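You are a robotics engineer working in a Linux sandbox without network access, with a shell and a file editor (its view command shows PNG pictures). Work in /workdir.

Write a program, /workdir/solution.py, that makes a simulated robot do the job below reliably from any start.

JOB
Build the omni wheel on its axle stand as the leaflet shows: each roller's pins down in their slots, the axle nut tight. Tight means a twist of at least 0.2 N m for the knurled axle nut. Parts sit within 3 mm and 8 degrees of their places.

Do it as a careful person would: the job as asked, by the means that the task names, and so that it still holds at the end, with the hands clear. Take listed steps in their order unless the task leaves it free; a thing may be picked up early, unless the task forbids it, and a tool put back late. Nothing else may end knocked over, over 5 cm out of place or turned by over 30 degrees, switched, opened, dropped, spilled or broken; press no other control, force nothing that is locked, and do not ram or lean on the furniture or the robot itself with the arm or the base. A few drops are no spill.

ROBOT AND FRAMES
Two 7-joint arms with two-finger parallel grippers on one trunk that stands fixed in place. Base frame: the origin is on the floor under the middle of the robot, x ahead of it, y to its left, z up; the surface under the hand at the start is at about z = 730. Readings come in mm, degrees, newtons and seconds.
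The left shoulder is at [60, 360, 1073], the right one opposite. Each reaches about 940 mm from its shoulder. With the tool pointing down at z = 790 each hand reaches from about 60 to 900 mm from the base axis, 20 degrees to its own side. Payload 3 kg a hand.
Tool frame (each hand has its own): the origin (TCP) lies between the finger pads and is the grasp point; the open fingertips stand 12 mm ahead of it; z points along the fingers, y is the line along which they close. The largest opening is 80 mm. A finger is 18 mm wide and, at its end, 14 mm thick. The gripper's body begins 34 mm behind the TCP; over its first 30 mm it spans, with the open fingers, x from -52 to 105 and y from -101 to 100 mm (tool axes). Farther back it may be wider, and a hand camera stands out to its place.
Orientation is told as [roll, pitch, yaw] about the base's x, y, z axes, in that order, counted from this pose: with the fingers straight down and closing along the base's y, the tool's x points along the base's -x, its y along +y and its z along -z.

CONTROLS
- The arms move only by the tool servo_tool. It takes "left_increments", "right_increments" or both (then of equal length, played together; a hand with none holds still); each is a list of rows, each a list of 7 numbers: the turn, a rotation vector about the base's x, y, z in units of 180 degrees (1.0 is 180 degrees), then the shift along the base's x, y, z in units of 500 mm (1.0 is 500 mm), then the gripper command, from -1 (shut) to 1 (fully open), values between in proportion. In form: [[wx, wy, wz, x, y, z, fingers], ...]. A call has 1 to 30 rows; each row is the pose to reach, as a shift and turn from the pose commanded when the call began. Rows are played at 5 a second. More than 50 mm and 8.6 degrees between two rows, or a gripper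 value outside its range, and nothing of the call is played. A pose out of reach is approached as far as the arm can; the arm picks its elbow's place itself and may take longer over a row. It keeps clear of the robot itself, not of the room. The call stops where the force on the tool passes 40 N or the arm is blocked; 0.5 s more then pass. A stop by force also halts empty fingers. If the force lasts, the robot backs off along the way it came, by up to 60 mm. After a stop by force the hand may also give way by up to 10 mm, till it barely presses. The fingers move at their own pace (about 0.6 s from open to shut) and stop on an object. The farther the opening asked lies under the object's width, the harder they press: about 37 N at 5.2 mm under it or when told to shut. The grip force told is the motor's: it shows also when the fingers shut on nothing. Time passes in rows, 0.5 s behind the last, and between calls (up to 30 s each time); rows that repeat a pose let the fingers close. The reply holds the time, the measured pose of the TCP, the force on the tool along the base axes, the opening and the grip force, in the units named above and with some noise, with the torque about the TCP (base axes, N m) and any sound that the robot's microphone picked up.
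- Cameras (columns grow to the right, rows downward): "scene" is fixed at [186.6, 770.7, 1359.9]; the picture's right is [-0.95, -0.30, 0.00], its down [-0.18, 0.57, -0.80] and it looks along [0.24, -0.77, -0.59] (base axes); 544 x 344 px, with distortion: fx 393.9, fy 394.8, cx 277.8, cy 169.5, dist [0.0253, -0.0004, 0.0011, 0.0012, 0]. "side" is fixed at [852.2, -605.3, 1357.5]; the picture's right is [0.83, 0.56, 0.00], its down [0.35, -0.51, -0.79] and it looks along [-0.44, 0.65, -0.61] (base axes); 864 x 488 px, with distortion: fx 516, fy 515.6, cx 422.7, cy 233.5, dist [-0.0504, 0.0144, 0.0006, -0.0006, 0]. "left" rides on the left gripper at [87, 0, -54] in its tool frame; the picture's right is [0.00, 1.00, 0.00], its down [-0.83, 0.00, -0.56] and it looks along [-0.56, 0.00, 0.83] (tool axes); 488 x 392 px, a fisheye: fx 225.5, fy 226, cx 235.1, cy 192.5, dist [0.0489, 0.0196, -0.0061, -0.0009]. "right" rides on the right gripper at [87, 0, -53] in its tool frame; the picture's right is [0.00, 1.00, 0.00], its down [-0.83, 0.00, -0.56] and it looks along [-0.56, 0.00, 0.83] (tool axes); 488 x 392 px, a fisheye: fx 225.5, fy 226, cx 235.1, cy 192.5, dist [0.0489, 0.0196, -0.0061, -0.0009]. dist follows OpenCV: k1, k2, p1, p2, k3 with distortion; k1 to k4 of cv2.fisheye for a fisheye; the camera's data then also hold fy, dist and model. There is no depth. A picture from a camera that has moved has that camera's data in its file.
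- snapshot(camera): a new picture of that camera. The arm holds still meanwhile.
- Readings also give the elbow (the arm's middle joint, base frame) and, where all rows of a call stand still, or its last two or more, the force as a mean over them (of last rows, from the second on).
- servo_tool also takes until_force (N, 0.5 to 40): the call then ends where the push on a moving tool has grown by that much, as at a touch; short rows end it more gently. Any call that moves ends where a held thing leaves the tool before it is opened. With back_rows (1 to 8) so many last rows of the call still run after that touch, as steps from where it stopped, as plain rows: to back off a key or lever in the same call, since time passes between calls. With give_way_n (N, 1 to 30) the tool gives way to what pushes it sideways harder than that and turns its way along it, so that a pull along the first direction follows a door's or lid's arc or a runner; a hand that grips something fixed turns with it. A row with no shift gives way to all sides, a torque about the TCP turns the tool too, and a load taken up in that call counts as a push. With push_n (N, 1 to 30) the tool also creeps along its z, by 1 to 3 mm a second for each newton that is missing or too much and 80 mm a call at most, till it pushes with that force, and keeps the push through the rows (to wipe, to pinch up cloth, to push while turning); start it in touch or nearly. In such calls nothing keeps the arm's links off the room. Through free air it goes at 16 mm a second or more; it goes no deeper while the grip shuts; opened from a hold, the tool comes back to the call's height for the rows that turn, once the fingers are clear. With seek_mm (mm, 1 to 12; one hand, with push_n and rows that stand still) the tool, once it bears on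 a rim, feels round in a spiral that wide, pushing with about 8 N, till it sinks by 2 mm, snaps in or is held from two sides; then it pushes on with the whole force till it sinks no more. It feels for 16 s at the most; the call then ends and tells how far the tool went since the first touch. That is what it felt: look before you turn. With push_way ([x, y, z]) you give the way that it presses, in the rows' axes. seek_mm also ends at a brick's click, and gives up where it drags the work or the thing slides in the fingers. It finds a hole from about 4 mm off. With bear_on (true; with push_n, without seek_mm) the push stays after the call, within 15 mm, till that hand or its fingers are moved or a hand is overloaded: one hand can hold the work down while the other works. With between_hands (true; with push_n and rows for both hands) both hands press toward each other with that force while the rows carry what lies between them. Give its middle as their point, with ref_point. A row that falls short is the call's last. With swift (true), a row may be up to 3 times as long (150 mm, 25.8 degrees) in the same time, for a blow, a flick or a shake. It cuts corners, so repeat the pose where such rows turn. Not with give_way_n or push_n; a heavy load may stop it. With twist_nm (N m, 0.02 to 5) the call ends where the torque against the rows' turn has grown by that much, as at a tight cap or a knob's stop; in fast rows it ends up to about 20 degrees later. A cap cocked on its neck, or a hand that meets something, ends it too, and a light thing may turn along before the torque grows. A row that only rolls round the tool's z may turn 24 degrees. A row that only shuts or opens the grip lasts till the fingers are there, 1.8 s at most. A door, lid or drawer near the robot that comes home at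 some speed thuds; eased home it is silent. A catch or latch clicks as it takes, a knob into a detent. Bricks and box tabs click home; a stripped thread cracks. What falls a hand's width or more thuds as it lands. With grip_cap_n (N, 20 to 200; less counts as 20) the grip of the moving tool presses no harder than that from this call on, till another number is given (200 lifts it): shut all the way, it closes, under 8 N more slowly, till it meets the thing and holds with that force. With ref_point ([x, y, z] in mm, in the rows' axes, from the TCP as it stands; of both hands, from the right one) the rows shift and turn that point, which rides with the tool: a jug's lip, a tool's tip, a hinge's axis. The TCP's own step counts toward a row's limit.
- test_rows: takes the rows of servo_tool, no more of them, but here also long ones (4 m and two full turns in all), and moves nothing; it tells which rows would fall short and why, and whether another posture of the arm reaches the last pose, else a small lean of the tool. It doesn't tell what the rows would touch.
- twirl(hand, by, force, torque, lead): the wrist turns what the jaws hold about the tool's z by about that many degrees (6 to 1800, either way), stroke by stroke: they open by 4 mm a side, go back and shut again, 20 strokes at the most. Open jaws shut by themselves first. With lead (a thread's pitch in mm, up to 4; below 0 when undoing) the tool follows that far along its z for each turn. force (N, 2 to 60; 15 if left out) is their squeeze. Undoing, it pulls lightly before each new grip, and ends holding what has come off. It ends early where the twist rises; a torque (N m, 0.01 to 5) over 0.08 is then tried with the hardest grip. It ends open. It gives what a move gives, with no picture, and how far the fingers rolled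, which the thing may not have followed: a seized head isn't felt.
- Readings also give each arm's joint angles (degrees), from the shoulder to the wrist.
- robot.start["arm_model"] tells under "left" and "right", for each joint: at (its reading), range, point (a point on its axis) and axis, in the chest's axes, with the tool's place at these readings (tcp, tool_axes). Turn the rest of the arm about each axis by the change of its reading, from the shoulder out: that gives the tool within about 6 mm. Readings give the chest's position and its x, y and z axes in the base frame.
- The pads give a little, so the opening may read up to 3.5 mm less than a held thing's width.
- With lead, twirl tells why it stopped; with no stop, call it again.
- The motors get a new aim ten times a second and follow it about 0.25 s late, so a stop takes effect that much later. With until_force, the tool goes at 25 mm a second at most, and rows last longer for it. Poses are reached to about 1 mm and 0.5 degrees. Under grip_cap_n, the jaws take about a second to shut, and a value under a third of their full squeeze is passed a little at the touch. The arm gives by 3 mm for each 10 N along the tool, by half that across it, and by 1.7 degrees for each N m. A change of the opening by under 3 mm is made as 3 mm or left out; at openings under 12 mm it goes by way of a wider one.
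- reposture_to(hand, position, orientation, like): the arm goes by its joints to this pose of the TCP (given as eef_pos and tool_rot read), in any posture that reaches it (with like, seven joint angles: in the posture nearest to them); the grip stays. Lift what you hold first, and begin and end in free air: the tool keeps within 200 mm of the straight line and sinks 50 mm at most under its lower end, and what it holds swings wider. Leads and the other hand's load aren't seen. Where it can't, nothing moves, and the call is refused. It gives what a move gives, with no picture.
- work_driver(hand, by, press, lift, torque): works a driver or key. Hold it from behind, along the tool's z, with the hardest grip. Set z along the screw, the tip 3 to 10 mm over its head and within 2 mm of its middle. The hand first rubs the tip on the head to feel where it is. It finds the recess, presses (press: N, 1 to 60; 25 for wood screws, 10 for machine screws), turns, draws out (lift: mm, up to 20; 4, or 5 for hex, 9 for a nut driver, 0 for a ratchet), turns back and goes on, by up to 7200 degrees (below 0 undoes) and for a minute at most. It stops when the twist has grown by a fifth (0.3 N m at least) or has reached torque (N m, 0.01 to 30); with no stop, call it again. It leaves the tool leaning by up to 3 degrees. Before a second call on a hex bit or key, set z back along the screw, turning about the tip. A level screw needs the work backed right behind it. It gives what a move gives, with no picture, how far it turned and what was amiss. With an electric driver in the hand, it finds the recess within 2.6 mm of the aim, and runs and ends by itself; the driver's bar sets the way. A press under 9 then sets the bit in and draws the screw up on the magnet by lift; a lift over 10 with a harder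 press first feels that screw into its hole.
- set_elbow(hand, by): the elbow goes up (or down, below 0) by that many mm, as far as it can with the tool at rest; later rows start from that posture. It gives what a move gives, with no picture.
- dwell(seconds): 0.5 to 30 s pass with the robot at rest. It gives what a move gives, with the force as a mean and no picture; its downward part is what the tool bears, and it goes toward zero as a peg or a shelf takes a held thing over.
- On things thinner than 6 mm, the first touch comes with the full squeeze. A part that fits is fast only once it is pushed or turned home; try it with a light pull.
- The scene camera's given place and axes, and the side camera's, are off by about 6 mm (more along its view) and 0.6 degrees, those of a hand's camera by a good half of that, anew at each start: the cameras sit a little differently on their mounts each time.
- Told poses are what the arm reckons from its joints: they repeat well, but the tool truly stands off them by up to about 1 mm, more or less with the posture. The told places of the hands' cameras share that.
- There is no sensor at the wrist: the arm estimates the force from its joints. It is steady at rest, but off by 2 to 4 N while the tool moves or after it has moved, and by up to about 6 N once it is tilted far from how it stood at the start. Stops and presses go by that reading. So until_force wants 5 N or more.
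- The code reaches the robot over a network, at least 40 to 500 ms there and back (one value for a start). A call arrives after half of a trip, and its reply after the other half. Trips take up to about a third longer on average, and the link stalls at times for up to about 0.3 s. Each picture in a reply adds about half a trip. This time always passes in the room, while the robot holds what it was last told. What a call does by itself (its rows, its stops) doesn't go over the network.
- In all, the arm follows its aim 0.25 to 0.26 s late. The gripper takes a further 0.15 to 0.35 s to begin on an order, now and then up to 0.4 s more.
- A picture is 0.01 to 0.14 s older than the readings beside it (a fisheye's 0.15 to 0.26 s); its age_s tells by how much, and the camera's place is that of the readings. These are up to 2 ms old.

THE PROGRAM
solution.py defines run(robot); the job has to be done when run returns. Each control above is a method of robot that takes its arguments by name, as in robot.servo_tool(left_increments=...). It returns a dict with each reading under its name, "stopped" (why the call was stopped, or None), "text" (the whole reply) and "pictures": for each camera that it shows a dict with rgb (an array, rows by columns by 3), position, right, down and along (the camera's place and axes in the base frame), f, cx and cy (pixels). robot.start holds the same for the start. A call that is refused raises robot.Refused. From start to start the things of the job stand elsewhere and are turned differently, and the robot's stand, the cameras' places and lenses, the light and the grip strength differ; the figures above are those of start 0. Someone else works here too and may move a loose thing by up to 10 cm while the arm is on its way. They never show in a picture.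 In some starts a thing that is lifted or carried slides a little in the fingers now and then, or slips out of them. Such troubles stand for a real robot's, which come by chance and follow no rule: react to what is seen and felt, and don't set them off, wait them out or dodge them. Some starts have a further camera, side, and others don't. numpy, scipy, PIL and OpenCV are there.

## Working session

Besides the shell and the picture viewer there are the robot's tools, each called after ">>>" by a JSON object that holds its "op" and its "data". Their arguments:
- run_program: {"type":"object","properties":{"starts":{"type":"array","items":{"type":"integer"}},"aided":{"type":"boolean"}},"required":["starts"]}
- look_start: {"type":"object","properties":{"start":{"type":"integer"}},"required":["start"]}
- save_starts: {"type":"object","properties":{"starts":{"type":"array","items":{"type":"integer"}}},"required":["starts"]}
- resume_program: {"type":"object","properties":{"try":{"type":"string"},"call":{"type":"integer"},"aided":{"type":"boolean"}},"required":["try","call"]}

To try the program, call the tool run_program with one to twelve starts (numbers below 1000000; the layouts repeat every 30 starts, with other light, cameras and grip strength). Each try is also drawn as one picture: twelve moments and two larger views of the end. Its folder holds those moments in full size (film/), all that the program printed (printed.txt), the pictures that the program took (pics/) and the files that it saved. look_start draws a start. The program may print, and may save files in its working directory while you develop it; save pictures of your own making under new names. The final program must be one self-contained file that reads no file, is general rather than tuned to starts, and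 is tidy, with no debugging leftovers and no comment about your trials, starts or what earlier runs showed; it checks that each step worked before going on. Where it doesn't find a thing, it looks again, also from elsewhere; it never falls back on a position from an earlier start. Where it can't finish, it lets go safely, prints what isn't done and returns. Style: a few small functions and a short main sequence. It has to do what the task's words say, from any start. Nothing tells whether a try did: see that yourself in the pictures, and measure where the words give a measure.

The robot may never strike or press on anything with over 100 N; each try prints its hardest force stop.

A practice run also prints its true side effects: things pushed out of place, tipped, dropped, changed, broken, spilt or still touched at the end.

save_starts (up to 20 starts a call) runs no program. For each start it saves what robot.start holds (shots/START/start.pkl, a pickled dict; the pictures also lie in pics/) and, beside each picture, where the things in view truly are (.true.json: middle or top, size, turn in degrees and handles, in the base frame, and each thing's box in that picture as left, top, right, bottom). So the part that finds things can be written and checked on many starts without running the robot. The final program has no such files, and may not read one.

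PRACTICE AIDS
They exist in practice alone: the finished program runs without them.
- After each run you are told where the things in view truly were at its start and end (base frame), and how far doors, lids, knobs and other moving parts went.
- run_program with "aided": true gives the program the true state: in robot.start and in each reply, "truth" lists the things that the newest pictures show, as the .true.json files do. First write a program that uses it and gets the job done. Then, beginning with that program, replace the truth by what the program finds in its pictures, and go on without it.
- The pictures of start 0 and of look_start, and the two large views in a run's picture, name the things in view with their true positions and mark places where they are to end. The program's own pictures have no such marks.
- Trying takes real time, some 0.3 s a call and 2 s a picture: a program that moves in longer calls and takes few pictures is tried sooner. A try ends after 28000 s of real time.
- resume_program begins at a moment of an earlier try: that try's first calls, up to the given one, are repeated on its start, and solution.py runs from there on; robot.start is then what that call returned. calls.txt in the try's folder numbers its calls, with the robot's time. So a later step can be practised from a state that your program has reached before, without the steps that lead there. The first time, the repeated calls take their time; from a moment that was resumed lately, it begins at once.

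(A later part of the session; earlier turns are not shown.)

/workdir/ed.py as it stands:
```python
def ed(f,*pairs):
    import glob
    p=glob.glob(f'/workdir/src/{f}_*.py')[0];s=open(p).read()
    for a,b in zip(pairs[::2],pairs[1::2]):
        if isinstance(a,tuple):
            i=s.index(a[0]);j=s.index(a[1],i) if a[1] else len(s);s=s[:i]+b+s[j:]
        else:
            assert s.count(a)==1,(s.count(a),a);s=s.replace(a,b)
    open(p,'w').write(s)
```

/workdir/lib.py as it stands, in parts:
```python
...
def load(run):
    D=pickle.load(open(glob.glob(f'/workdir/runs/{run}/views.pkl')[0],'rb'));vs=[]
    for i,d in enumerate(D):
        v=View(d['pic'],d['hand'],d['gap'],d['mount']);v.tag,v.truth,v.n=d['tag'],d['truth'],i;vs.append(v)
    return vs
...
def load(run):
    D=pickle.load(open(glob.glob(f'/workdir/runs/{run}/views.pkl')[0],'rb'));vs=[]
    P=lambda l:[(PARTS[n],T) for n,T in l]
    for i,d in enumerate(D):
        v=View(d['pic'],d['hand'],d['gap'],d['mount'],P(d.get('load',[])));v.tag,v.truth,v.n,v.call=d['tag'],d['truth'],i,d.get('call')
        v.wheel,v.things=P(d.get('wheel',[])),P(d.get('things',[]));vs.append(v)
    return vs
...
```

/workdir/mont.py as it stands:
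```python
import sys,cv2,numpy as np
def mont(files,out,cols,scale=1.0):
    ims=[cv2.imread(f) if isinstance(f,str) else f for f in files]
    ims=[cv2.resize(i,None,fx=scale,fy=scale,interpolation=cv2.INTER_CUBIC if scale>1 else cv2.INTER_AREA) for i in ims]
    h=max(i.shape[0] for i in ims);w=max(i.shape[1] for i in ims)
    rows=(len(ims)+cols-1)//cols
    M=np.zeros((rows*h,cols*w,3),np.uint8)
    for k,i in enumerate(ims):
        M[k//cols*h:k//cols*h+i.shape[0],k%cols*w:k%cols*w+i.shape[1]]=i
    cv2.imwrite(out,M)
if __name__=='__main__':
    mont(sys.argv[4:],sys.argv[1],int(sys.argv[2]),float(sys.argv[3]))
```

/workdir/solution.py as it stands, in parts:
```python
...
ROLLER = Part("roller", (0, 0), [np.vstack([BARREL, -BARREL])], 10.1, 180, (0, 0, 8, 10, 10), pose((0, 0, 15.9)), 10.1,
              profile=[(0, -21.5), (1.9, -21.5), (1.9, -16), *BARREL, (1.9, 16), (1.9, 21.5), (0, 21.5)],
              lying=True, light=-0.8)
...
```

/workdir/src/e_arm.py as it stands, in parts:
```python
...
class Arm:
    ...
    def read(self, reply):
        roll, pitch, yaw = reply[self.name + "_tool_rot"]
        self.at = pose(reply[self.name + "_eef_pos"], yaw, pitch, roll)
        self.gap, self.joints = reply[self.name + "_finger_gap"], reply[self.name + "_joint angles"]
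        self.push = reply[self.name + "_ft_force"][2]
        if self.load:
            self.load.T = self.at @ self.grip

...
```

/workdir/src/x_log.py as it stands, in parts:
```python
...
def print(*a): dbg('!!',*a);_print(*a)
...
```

```bash
cd /workdir && for s in 130 132; do grep calibrate runs/030_start$s/log.txt; grep -B3 -A18 "doesn't sit" runs/030_start$s/log.txt | grep -v step| cut -c1-170; grep seated runs/030_start$s/log.txt | cut -c1-110; done; cat show.py; cat tloc.py; cat mksets.py
```

```text
16 calibrate left cover [564.2 71.2 741.9 | r-0.1 p-0.1 y83.5] [-0.84  2.5  -2.42 -0.05 -0.05  0.16] [0.86, 0.83, 0.85]
27 calibrate right cover [564.0 70.6 742.1 | r-0.3 p0.0 y83.9] [-2.25 -2.67  1.62 -0.14  0.24  0.23] [0.85, 0.83, 0.83]
119  lower 0.8 F[0.6, 0.3, 1.8] Tz 0.07 gf 28.3 t 185.2
122  wheel [ 1.   0.1  0.1 -0.1 -0.2  0.7] 0.61
122  seated 29 [ 0.3 -0.2 -0.2 -0.1 -0.  -0.3] 0.3 true [423.0, -11.0, 774.0] y2.0 t11 [ 28  21  14 136 -15  24 -96]
122 !! mounting the roller: it doesn't sit in its seat
128 locate roller carrier 30 [384.5 -14.0 764.0 | r0.1 p-0.3 y2.3] 0.62 true [384.0, -12.0, 771.0] y2.0 t0
134 locate roller 33 [423.9 -11.3 772.7 | r10.2 p0.0 y5.9] 0.51 true [423.0, -11.0, 774.0] y2.0 t11
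134 !! mounting the roller: there is no room to take it
140 locate roller carrier 36 [384.3 -14.0 764.0 | r-0.2 p0.0 y2.1] 0.62 true [384.0, -12.0, 771.0] y2.0 t0
146 locate roller 39 [424.1 -11.2 772.7 | r13.0 p0.0 y2.7] 0.49 true [423.0, -11.0, 774.0] y2.0 t11
146 !! mounting the roller: there is no room to take it
152 locate roller carrier 42 [384.3 -13.7 763.7 | r0.2 p-0.4 y2.3] 0.6 true [384.0, -12.0, 771.0] y2.0 t0
158 locate roller 45 [424.0 -11.6 773.4 | r5.8 p-0.0 y4.1] 0.51 true [423.0, -11.0, 774.0] y2.0 t11
158 plan roller right [457.3 -88.8 768.9 | r0.0 p0.0 y92.5] 0 9.0
160  pre 48 [-0.3 -0.5 -0.  -0.   0.  -0.8] 0.67
165  reach 0.1 F[1.7, -1.2, 0.7] Tz -0.12 gf 0.0 t 263.6
166  gap 30.9 [ 0.1 -0.4  0.2 -0.1 -0.2  0.3]
169  held 49 [ 0.6 -0.   0.8  0.2 -0.2  0.2] 1.0 30.9
169  wheel [-0.1  0.   0.3 -0.  -0.  -0.2] 0.67
100  seated 25 [-0.3  0.2  0.1  0.3  0.1 -0.1] 0.72 true [384.0, -12.0, 771.0] y1.0 t0 [ 29  17  16 142 -14  2
122  seated 29 [ 0.3 -0.2 -0.2 -0.1 -0.  -0.3] 0.3 true [423.0, -11.0, 774.0] y2.0 t11 [ 28  21  14 136 -15  2
181  seated 51 [ 0.3 -0.1 -0.1  0.  -0.2  0.7] 0.65 true [382.0, 27.0, 774.0] y-87.0 t11 [ 37  21  12 136 -12 
208  seated 55 [-0.5 -0.  -0.1 -0.6 -0.   0.6] 0.63 true [344.0, -15.0, 774.0] y-176.0 t11 [ 26  15  22 148 -1
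237  seated 59 [-0.8 -0.3 -0.2 -0.   0.1 -0.4] 0.62 true [386.0, -52.0, 774.0] y-87.0 t11 [ 22  16  19 146 -15
279  seated 66 [-0.1 -0.1  0.   0.1  0.  -0.4] 0.77 true [384.0, -12.0, 788.0] y-177.0 t0 [ 75  19 -24 138  19
305  seated 70 [-0.1  0.  -0.  -0.  -0.   0.2] 0.7 true [411.0, 17.0, 795.0] y-132.0 t11 [ 72  18 -25 139  17 
334  seated 74 [-0.1  0.1 -0.1  0.1 -0.1 -0.2] 0.65 true [355.0, 15.0, 795.0] y-42.0 t11 [ 84  14 -32 146  18 
355  seated 78 [-0.5  0.3 -0.4  0.3  0.4  0.4] 0.56 true [358.0, -42.0, 795.0] y-132.0 t11 [ 81  19 -26 137  1
381  seated 82 [ 0.7 -0.3  0.1 -0.5  0.4  0.5] 0.68 true [414.0, -38.0, 795.0] y138.0 t11 [  59   21  -10  130
420  seated 89 [-0.6 -0.2 -0.   0.  -0.1 -0.4] 0.86 true [384.0, -12.0, 807.0] y-177.0 t0 [ 59  15 -10 139   6
450  seated 96 [ 0.1  0.9  0.1 -0.  -0.  -0. ] 0.92 true [384.0, -12.0, 830.0] y161.0 t0 [ 74  13 -24 139  10 
17 calibrate left roller rack [393.2 -183.3 741.7 | r0.1 p0.0 y0.5] [ 1.15  2.19 -4.08 -0.02  0.09  0.01] [0.75, 0.81, 0.66]
26 calibrate right roller rack [494.3 -183.2 741.9 | r-0.2 p-0.1 y0.8] [ 2.34  2.23 -1.1  -0.04  0.2   0.11] [0.65, 0.73, 0.69]
196  lower 0.7 F[-0.5, -0.6, 0.3] Tz 0.11 gf 41.0 t 287.1
199  wheel [ 0.1  0.5 -0.6 -0.1  0.1  0.1] 0.68
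199  seated 41 [ 0.3 -0.6 -0.5  0.3 -0.4  0.7] 0.33 true [524.0, -14.0, 774.0] y-48.0 t11 [ 48  30 -11 119  10  33 -71]
199 !! mounting the roller: it doesn't sit in its seat
205 locate roller carrier 42 [498.6 14.8 763.8 | r-0.3 p-0.2 y42.2] 0.67 true [498.0, 15.0, 771.0] y-138.0 t0
211 locate roller 45 [525.4 -14.9 771.0 | r-3.5 p0.0 y132.8] 0.56 true [524.0, -14.0, 774.0] y-48.0 t11
211 !! mounting the roller: there is no room to take it
217 locate roller carrier 48 [498.7 14.8 763.5 | r-0.4 p-0.1 y42.2] 0.64 true [498.0, 15.0, 771.0] y-138.0 t0
223 locate roller 51 [525.1 -15.0 771.8 | r-1.8 p0.0 y132.6] 0.51 true [524.0, -14.0, 774.0] y-48.0 t11
223 !! mounting the roller: there is no room to take it
229 locate roller carrier 54 [498.6 14.9 763.5 | r-0.4 p-0.1 y42.2] 0.65 true [498.0, 15.0, 771.0] y-138.0 t0
235 locate roller 57 [525.7 -14.7 771.4 | r-0.2 p0.0 y-47.4] 0.53 true [524.0, -14.0, 774.0] y-48.0 t11
235 !! mounting the roller: there is no room to take it
241 locate roller carrier 60 [498.7 14.9 763.4 | r-0.4 p-0.3 y42.2] 0.64 true [498.0, 15.0, 771.0] y-138.0 t0
247 locate roller 63 [525.2 -14.9 770.0 | r-3.0 p0.0 y132.9] 0.52 true [524.0, -14.0, 774.0] y-48.0 t11
247 !! mounting the roller: there is no room to take it
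253 locate roller carrier 66 [498.7 14.8 763.6 | r-0.4 p0.1 y42.2] 0.62 true [498.0, 15.0, 771.0] y-138.0 t0
259 locate roller 69 [525.3 -15.3 772.1 | r-1.0 p0.0 y132.8] 0.53 true [524.0, -14.0, 774.0] y-48.0 t11
259 !! mounting the roller: there is no room to take it
265 locate roller carrier 72 [498.7 14.7 763.6 | r-0.4 p-0.3 y42.2] 0.65 true [498.0, 15.0, 771.0] y-138.0 t0
271 locate roller 75 [524.8 -14.1 774.4 | r-6.3 p0.0 y133.2] 0.55 true [524.0, -14.0, 774.0] y-48.0 t11
278 locate double carrier 78 [374.3 242.3 741.9 | r0.0 p-0.1 y25.9] 0.66 true [373.0, 242.0, 752.0] y-64.0 t0
93  seated 25 [ 0.6  0.4 -0.2  0.  -0.2 -0.2] 0.75 true [498.0, 15.0, 771.0] y-138.0 t0 [ 55  28 -14 121  13  
120  seated 29 [ 0.4 -0.3 -0.3  0.   0.  -0.6] 0.59 true [527.0, 41.0, 774.0] y43.0 t11 [  43   33   -2  113  
147  seated 33 [-0.4  0.1 -0.2 -0.1  0.1 -0.1] 0.82 true [471.0, 44.0, 774.0] y133.0 t11 [ 64  30 -19 121  18 
171  seated 37 [ 0.  -0.9 -0.1  1.1  1.   0.8] 0.6 true [469.0, -12.0, 774.0] y-138.0 t11 [ 48  24  -7 130  10
199  seated 41 [ 0.3 -0.6 -0.5  0.3 -0.4  0.7] 0.33 true [524.0, -14.0, 774.0] y-48.0 t11 [ 48  30 -11 119  10
315  seated 84 [ 0.2 -0.8 -0.  -0.1 -0.1  0.3] 0.8 true [498.0, 15.0, 788.0] y-48.0 t0 [ 66  30 -24 121  22  3
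344  seated 88 [-0.1 -0.2 -0.1  0.   0.1  0.4] 0.71 true [500.0, 54.0, 795.0] y-93.0 t11 [ 57  30 -14 115  13 
367  seated 92 [-0.3 -0.1  0.2  0.3 -0.   0.8] 0.73 true [458.0, 17.0, 795.0] y177.0 t11 [ 66  24 -22 128  17 
390  seated 96 [-0.7  0.  -0.2 -0.  -0.7 -0.3] 0.53 true [496.0, -24.0, 795.0] y-92.0 t11 [ 61  25 -22 126  19
418  seated 100 [ 0.5  0.2  0.2  0.2 -0.  -0.1] 0.63 true [537.0, 14.0, 795.0] y-2.0 t11 [  65   33  -27  114 
452  seated 107 [ 0.3 -0.7  0.1 -0.2 -0.1 -0.3] 0.82 true [498.0, 15.0, 807.0] y133.0 t0 [ 66  27 -25 122  20 
488  seated 114 [-0.5 -0.4  0.   0.  -0.3  0. ] 0.89 true [498.0, 15.0, 830.0] y-26.0 t0 [ 65  25 -25 121  17 
import sys,pickle,cv2
from mont import mont
run=sys.argv[1];import glob
D=pickle.load(open(glob.glob(f'runs/{run}/views.pkl')[0],'rb'))
if len(sys.argv)<3: print(' '.join(f"{i}:{d['tag']}" for i,d in enumerate(D)));sys.exit()
idx=eval(sys.argv[2]);y0,y1,x0,x1=eval(sys.argv[3]) if len(sys.argv)>3 else (0,392,0,488);sc=float(sys.argv[4]) if len(sys.argv)>4 else 1
ims=[]
for i in idx:
    im=cv2.resize(D[i]['pic']['rgb'][y0:y1,x0:x1,::-1],None,fx=sc,fy=sc,interpolation=cv2.INTER_CUBIC);cv2.putText(im,f"{i} {D[i]['tag']}",(4,16),0,.55,(0,255,255),1);ims.append(im)
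mont(ims,'v/a.jpg',min(len(ims),max(1,int(1960//ims[0].shape[1]))))
from lib import *
import sys,re,time
from multiprocessing import Pool
np.set_printoptions(precision=2,suppress=True,linewidth=170)
loc=[x for x in pickle.load(open('v/loc.pkl','rb')) if re.fullmatch(sys.argv[1],x[2]) and not(x[0]=='027_start1' and x[1]>160)][::int(sys.argv[2]) if len(sys.argv)>2 else 1]
def job(a):
    run,i,name,ds,line=a;part=PARTS[name];vs=[View(d['pic'],d['hand'],d['gap'],d['mount']) for d in ds];d=ds[-1]
    xy=np.mean([(v.hand@pose((-25,0,0)))[:2,3] for v in vs],0);g=pose((*xy,BOARD+part.rest))
    al=[(PARTS[n],T) for n,T in d['things']+d['wheel'][1:]]
    me=[k for k,(p,T) in enumerate(al) if p is part and apart(T,g)<(8 if part is ROLLER else 30)]
    if me: g=al.pop(me[0])[1]
    t0=time.time();T,sc=best_fit(vs,part,g,[(p,P) for p,P in al if apart(P,g)<90 and (p is not part or part in(ROLLER,RACK))])
    tr=[t['centre'] for d in ds for t in d['truth'] or [] if t['name'].endswith(name)]
    err=lambda p:min([norm((np.array(c)-p)[:2+part.rolls]) for c in tr]+[99])
    m=re.search(r'\[(\S+) (\S+) (\S+) \|.*?\] (\S+)',line);old=np.array(m.groups(),float)
    return run,i,name,sc,err(T[:3,3]),old[3],err(old[:3]),norm(old[:3]-T[:3,3]),min([norm(np.array(c[:2])-xy) for c in tr]+[999]),time.time()-t0
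if __name__=='__main__':
    R=Pool(2).map(job,loc,1)
    for name in sorted({r[2] for r in R}):
        A=np.array([r[3:] for r in R if r[2]==name]);ok=A[:,1]<3.5
        print(name,len(A),'ok',ok.sum(),'old ok',(A[:,3]<3.5).sum(),'score ok',np.percentile(A[ok,0],[0,5,50]) if ok.any() else '','err',A[ok,1].mean() if ok.any() else '','bad scores',np.sort(A[~ok,0])[::-1][:8],'time',A[:,-1].mean())
    for r in R:
        if r[2]!='roller rack' and (r[4]>3.5 and (r[8]<40 or r[3]>.38) or r[4]<3.5 and r[3]<.5) or r[2]=='roller rack' and r[7]>1: print(r[:3],np.array(r[3:]))
from lib import *
import sys
cal=[];loc=[];sw=[]
for d in sorted(glob.glob('runs/0[2-9][0-9]_*')):
    run=d.split('/')[1]
    if not os.path.exists(d+'/log.txt'): continue
    D=pickle.load(open(d+'/views.pkl','rb'))
    if not D or 'things' not in D[0]: continue
    byc={x['call']:i for i,x in enumerate(D)}
    for l in open(d+'/log.txt'):
        w=l.split()
        if len(w)>3 and w[1] in('calibrate','locate') and int(w[0]) in byc:
            i=byc[int(w[0])];name=' '.join(x for x in l.split('[')[0].split()[2+(w[1]=='calibrate'):] if not x.isdigit())
            (cal if w[1]=='calibrate' else loc).append((run,i-2,name,D[i-2:i+1],l.strip()))
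    i=0
    while i<len(D)-3:
        if all(x['tag']=='sweep' for x in D[i:i+4]): sw.append((run,i,D[i:i+4]));i+=4
        else: i+=1
for n,x in (('cal',cal),('loc',loc),('sw',sw)): pickle.dump(x,open(f'v/{n}.pkl','wb'));print(n,len(x))
import collections;print(collections.Counter(x[2] for x in loc))
```

```bash
cd /workdir && cat lib.py && python3 show.py 030_start130 '[29,33,34,35]' '(120,330,120,360)' 2 && cp v/a.jpg v/b.jpg && python3 show.py 030_start132 '[41,45,46,47]' '(120,330,120,360)' 2 && python3 -c "
import cv2,numpy as np
cv2.imwrite('v/a.jpg',np.vstack([cv2.imread('v/b.jpg'),cv2.imread('v/a.jpg')]))"
```

```text
import glob,json,pickle,os
for f in sorted(glob.glob('/workdir/src/[a-w]_*.py')): exec(compile(open(f).read(),f,'exec'))
def S(T):
    e=Rotation.from_matrix(T[:3,:3]).as_euler('xyz',degrees=True)
    return f"[{T[0,3]:.1f} {T[1,3]:.1f} {T[2,3]:.1f} | r{e[0]:.1f} p{e[1]:.1f} y{e[2]:.1f}]"
def SA(T):
    return f"[{T[0,3]:.1f} {T[1,3]:.1f} {T[2,3]:.1f} | tilt {tilt(T):.1f} head {heading(T[:3,2]):.1f}]"
def start_views(s):
    d=pickle.load(open(f'/workdir/shots/{s}/start.pkl','rb'))
    vs=[View(d['pictures'][n],pose(d[n+'_eef_pos']),80,np.eye(4)) for n in ('left','right')]
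    D={}
    for f in glob.glob(f'/workdir/shots/{s}/pics/*.true.json'):
        for t in json.load(open(f))['things']: D.setdefault(t['name'],{})[tuple(t.get('centre',[0]))]=t
    return vs,{k:list(v.values()) for k,v in D.items()}
def load(run):
    D=pickle.load(open(glob.glob(f'/workdir/runs/{run}/views.pkl')[0],'rb'));vs=[]
    for i,d in enumerate(D):
        v=View(d['pic'],d['hand'],d['gap'],d['mount']);v.tag,v.truth,v.n=d['tag'],d['truth'],i;vs.append(v)
    return vs
def truths(vs):
    D={}
    for v in vs:
        for t in v.truth or []: D.setdefault(t['name'],{})[tuple(np.round(np.array(t.get('centre',[0]))/4))]=t
    return {k:list(v.values()) for k,v in D.items()}
SET=[30, 35, 38, 41, 42, 44, 45, 48, 49, 54, 32, 39]
def draw(v,items,centre,size=(200,150),sc=3):
    p=np.round(v.project(np.array(centre,float))).astype(int);o=p-np.array(size)//2
    im=cv2.warpAffine(v.picture['rgb'][...,::-1].copy(),np.array([[sc,0,-o[0]*sc],[0,sc,-o[1]*sc]],float),(int(size[0]*sc),int(size[1]*sc)),flags=cv2.INTER_CUBIC)
    im=(255*(im/255.)**.7).astype(np.uint8)
    for k,(sh,T) in enumerate(items):
        pts=v.match(sh,T,2,[x for j,x in enumerate(items) if j!=k])[0]
        for q in (v.project(carry(T,pts))-o)*sc: cv2.circle(im,tuple(np.int32(q*4)),3,[(0,255,0),(255,0,255),(0,0,255)][min(k,2)],-1,shift=2)
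    return im
PARTS={p.name:p for p in (STAND,CARRIER,DOUBLE,COVER,NUT,ROLLER,RACK)}
def dbg(*a): pass
def load(run):
    D=pickle.load(open(glob.glob(f'/workdir/runs/{run}/views.pkl')[0],'rb'));vs=[]
    P=lambda l:[(PARTS[n],T) for n,T in l]
    for i,d in enumerate(D):
        v=View(d['pic'],d['hand'],d['gap'],d['mount'],P(d.get('load',[])));v.tag,v.truth,v.n,v.call=d['tag'],d['truth'],i,d.get('call')
        v.wheel,v.things=P(d.get('wheel',[])),P(d.get('things',[]));vs.append(v)
    return vs
from mont import mont
```

View /workdir/v/a.jpg

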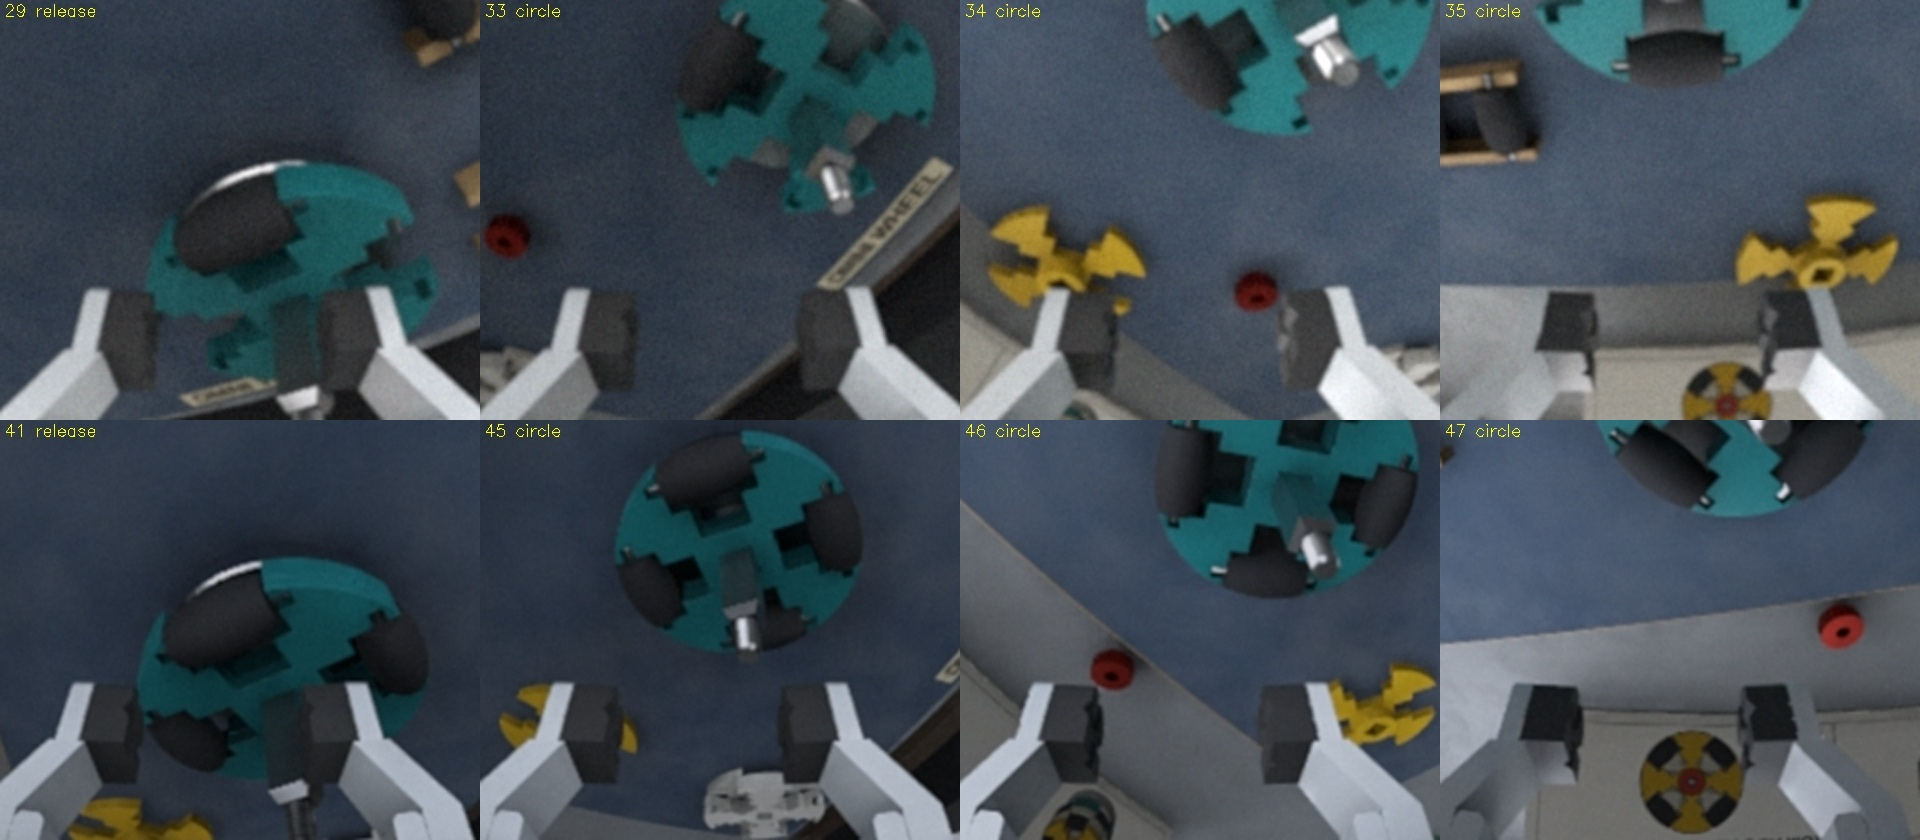

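```bash
cd /workdir && cat > t20.py <<'E'
from lib import *
import re
rows=[]
for d in sorted(glob.glob('runs/02[6-8]_*')+glob.glob('runs/030_*')):
    run=d.split('/')[1]
    if not os.path.exists(d+'/log.txt'): continue
    D=pickle.load(open(d+'/views.pkl','rb'));L=open(d+'/log.txt').read()
    im=[x['pic']['rgb'][100:260,120:360].astype(np.float32) for x in D if x['tag'] in('release','pick')][:12]
    if len(im)<5: continue
    med=np.mean([np.median(i) for i in im]);noise=np.mean([np.median(abs(i-cv2.blur(i,(5,5)))) for i in im])
    p80=np.mean([np.percentile(x['pic']['rgb'],80) for x in D if x['tag'] in('release','pick')][:12])
    cur=None;sc={'pre':[],'held':[],'seated':[]}
    for l in L.split('\n'):
        w=l.split()
        if len(w)>3 and w[1]=='plan': cur=w[2]=='roller' and w[3]!='carrier'
        if len(w)>3 and w[1] in sc and cur: sc[w[1]].append(float(l.split(']')[1].split()[0]))
    rows.append((med,f"{run} med {med:.0f} p80 {p80:.0f} noise {noise:.1f} "+' '.join(f"{k} {min(v):.2f}/{np.median(v):.2f}" for k,v in sc.items() if v)))
for _,r in sorted(rows): print(r)
E
python3 t20.py; ls shots | wc -l
```

```text
028_start17 med 52 p80 99 noise 0.7 pre 0.49/0.60 held 0.49/0.82 seated 0.42/0.69
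028_start29 med 56 p80 85 noise 0.8 pre 0.54/0.61 held 0.59/0.91 seated 0.66/0.74
027_start7 med 57 p80 95 noise 0.7 pre 0.54/0.65 held 0.62/0.89 seated 0.62/0.74
030_start132 med 59 p80 98 noise 0.9 pre 0.46/0.52 held 0.44/0.92 seated 0.33/0.61
027_start4 med 62 p80 114 noise 1.8 pre 0.59/0.65 held 0.37/0.88 seated 0.43/0.71
027_start13 med 63 p80 99 noise 0.8 pre 0.51/0.58 held 0.58/0.83 seated 0.67/0.72
027_start3 med 64 p80 112 noise 1.4 pre 0.58/0.65 held 0.72/0.84 seated 0.60/0.70
028_start27 med 65 p80 94 noise 0.6 pre 0.58/0.69 held 0.44/0.91 seated 0.64/0.77
028_start2 med 66 p80 106 noise 0.6 pre 0.40/0.46 held 0.44/0.77 seated 0.45/0.62
027_start9 med 67 p80 117 noise 1.7 pre 0.62/0.79 held 0.76/0.86 seated 0.72/0.76
028_start19 med 67 p80 106 noise 1.7 pre 0.33/0.50 held 0.50/0.90 seated 0.54/0.58
028_start20 med 67 p80 116 noise 0.9 pre 0.49/0.57 held 0.56/0.83 seated 0.48/0.62
027_start2 med 67 p80 109 noise 0.6 pre 0.39/0.54 held 0.48/0.78 seated 0.51/0.67
028_start28 med 67 p80 120 noise 1.4 pre 0.53/0.61 held 0.71/0.94 seated 0.65/0.72
028_start26 med 68 p80 125 noise 1.2 pre 0.49/0.60 held 0.55/0.88 seated 0.56/0.66
027_start12 med 68 p80 144 noise 1.1 pre 0.60/0.68 held 0.68/0.90 seated 0.62/0.66
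028_start9 med 68 p80 121 noise 1.7 pre 0.60/0.69 held 0.49/0.88 seated 0.63/0.74
030_start130 med 69 p80 110 noise 1.7 pre 0.47/0.56 held 0.49/0.79 seated 0.30/0.64
027_start14 med 69 p80 127 noise 0.9 pre 0.45/0.56 held 0.63/0.89 seated 0.47/0.67
027_start16 med 70 p80 106 noise 1.0 pre 0.73/0.80 held 0.32/0.86 seated 0.61/0.73
027_start8 med 71 p80 116 noise 0.9 pre 0.68/0.68 held 0.46/0.88 seated 0.61/0.76
028_start24 med 71 p80 116 noise 0.7 pre 0.55/0.65 held 0.43/0.70 seated 0.44/0.61
027_start18 med 72 p80 105 noise 0.7 pre 0.59/0.65 held 0.55/0.82 seated 0.59/0.65
028_start25 med 73 p80 108 noise 1.1 pre 0.57/0.67 held 0.66/0.90 seated 0.53/0.68
027_start1 med 97 p80 140 noise 1.4 pre 0.20/0.43 held 0.54/0.60 seated 0.74/0.78
028_start1 med 103 p80 144 noise 1.7 pre 0.58/0.62 held 0.48/0.92 seated 0.56/0.72
30
```

```bash
cd /workdir && python3 - <<'E'
from ed import ed
ed('g',"{ROLLER: (1.7, 2, 10),","{ROLLER: (1.7, 6, 20),")
E
sh fin.sh; diff old/solution_029.py solution.py
```

```text
lines 1061 long []
unused globals ['run']
unused attrs set() {'run'}
undefined top self
undefined top part
undefined top seat
924c924
<     play, depth, slant = {ROLLER: (1.7, 2, 10), NUT: (2.5, THREAD + 3, 10)}.get(thing.part, (4, 2, 2))
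---
>     play, depth, slant = {ROLLER: (1.7, 6, 20), NUT: (2.5, THREAD + 3, 10)}.get(thing.part, (4, 2, 2))
```

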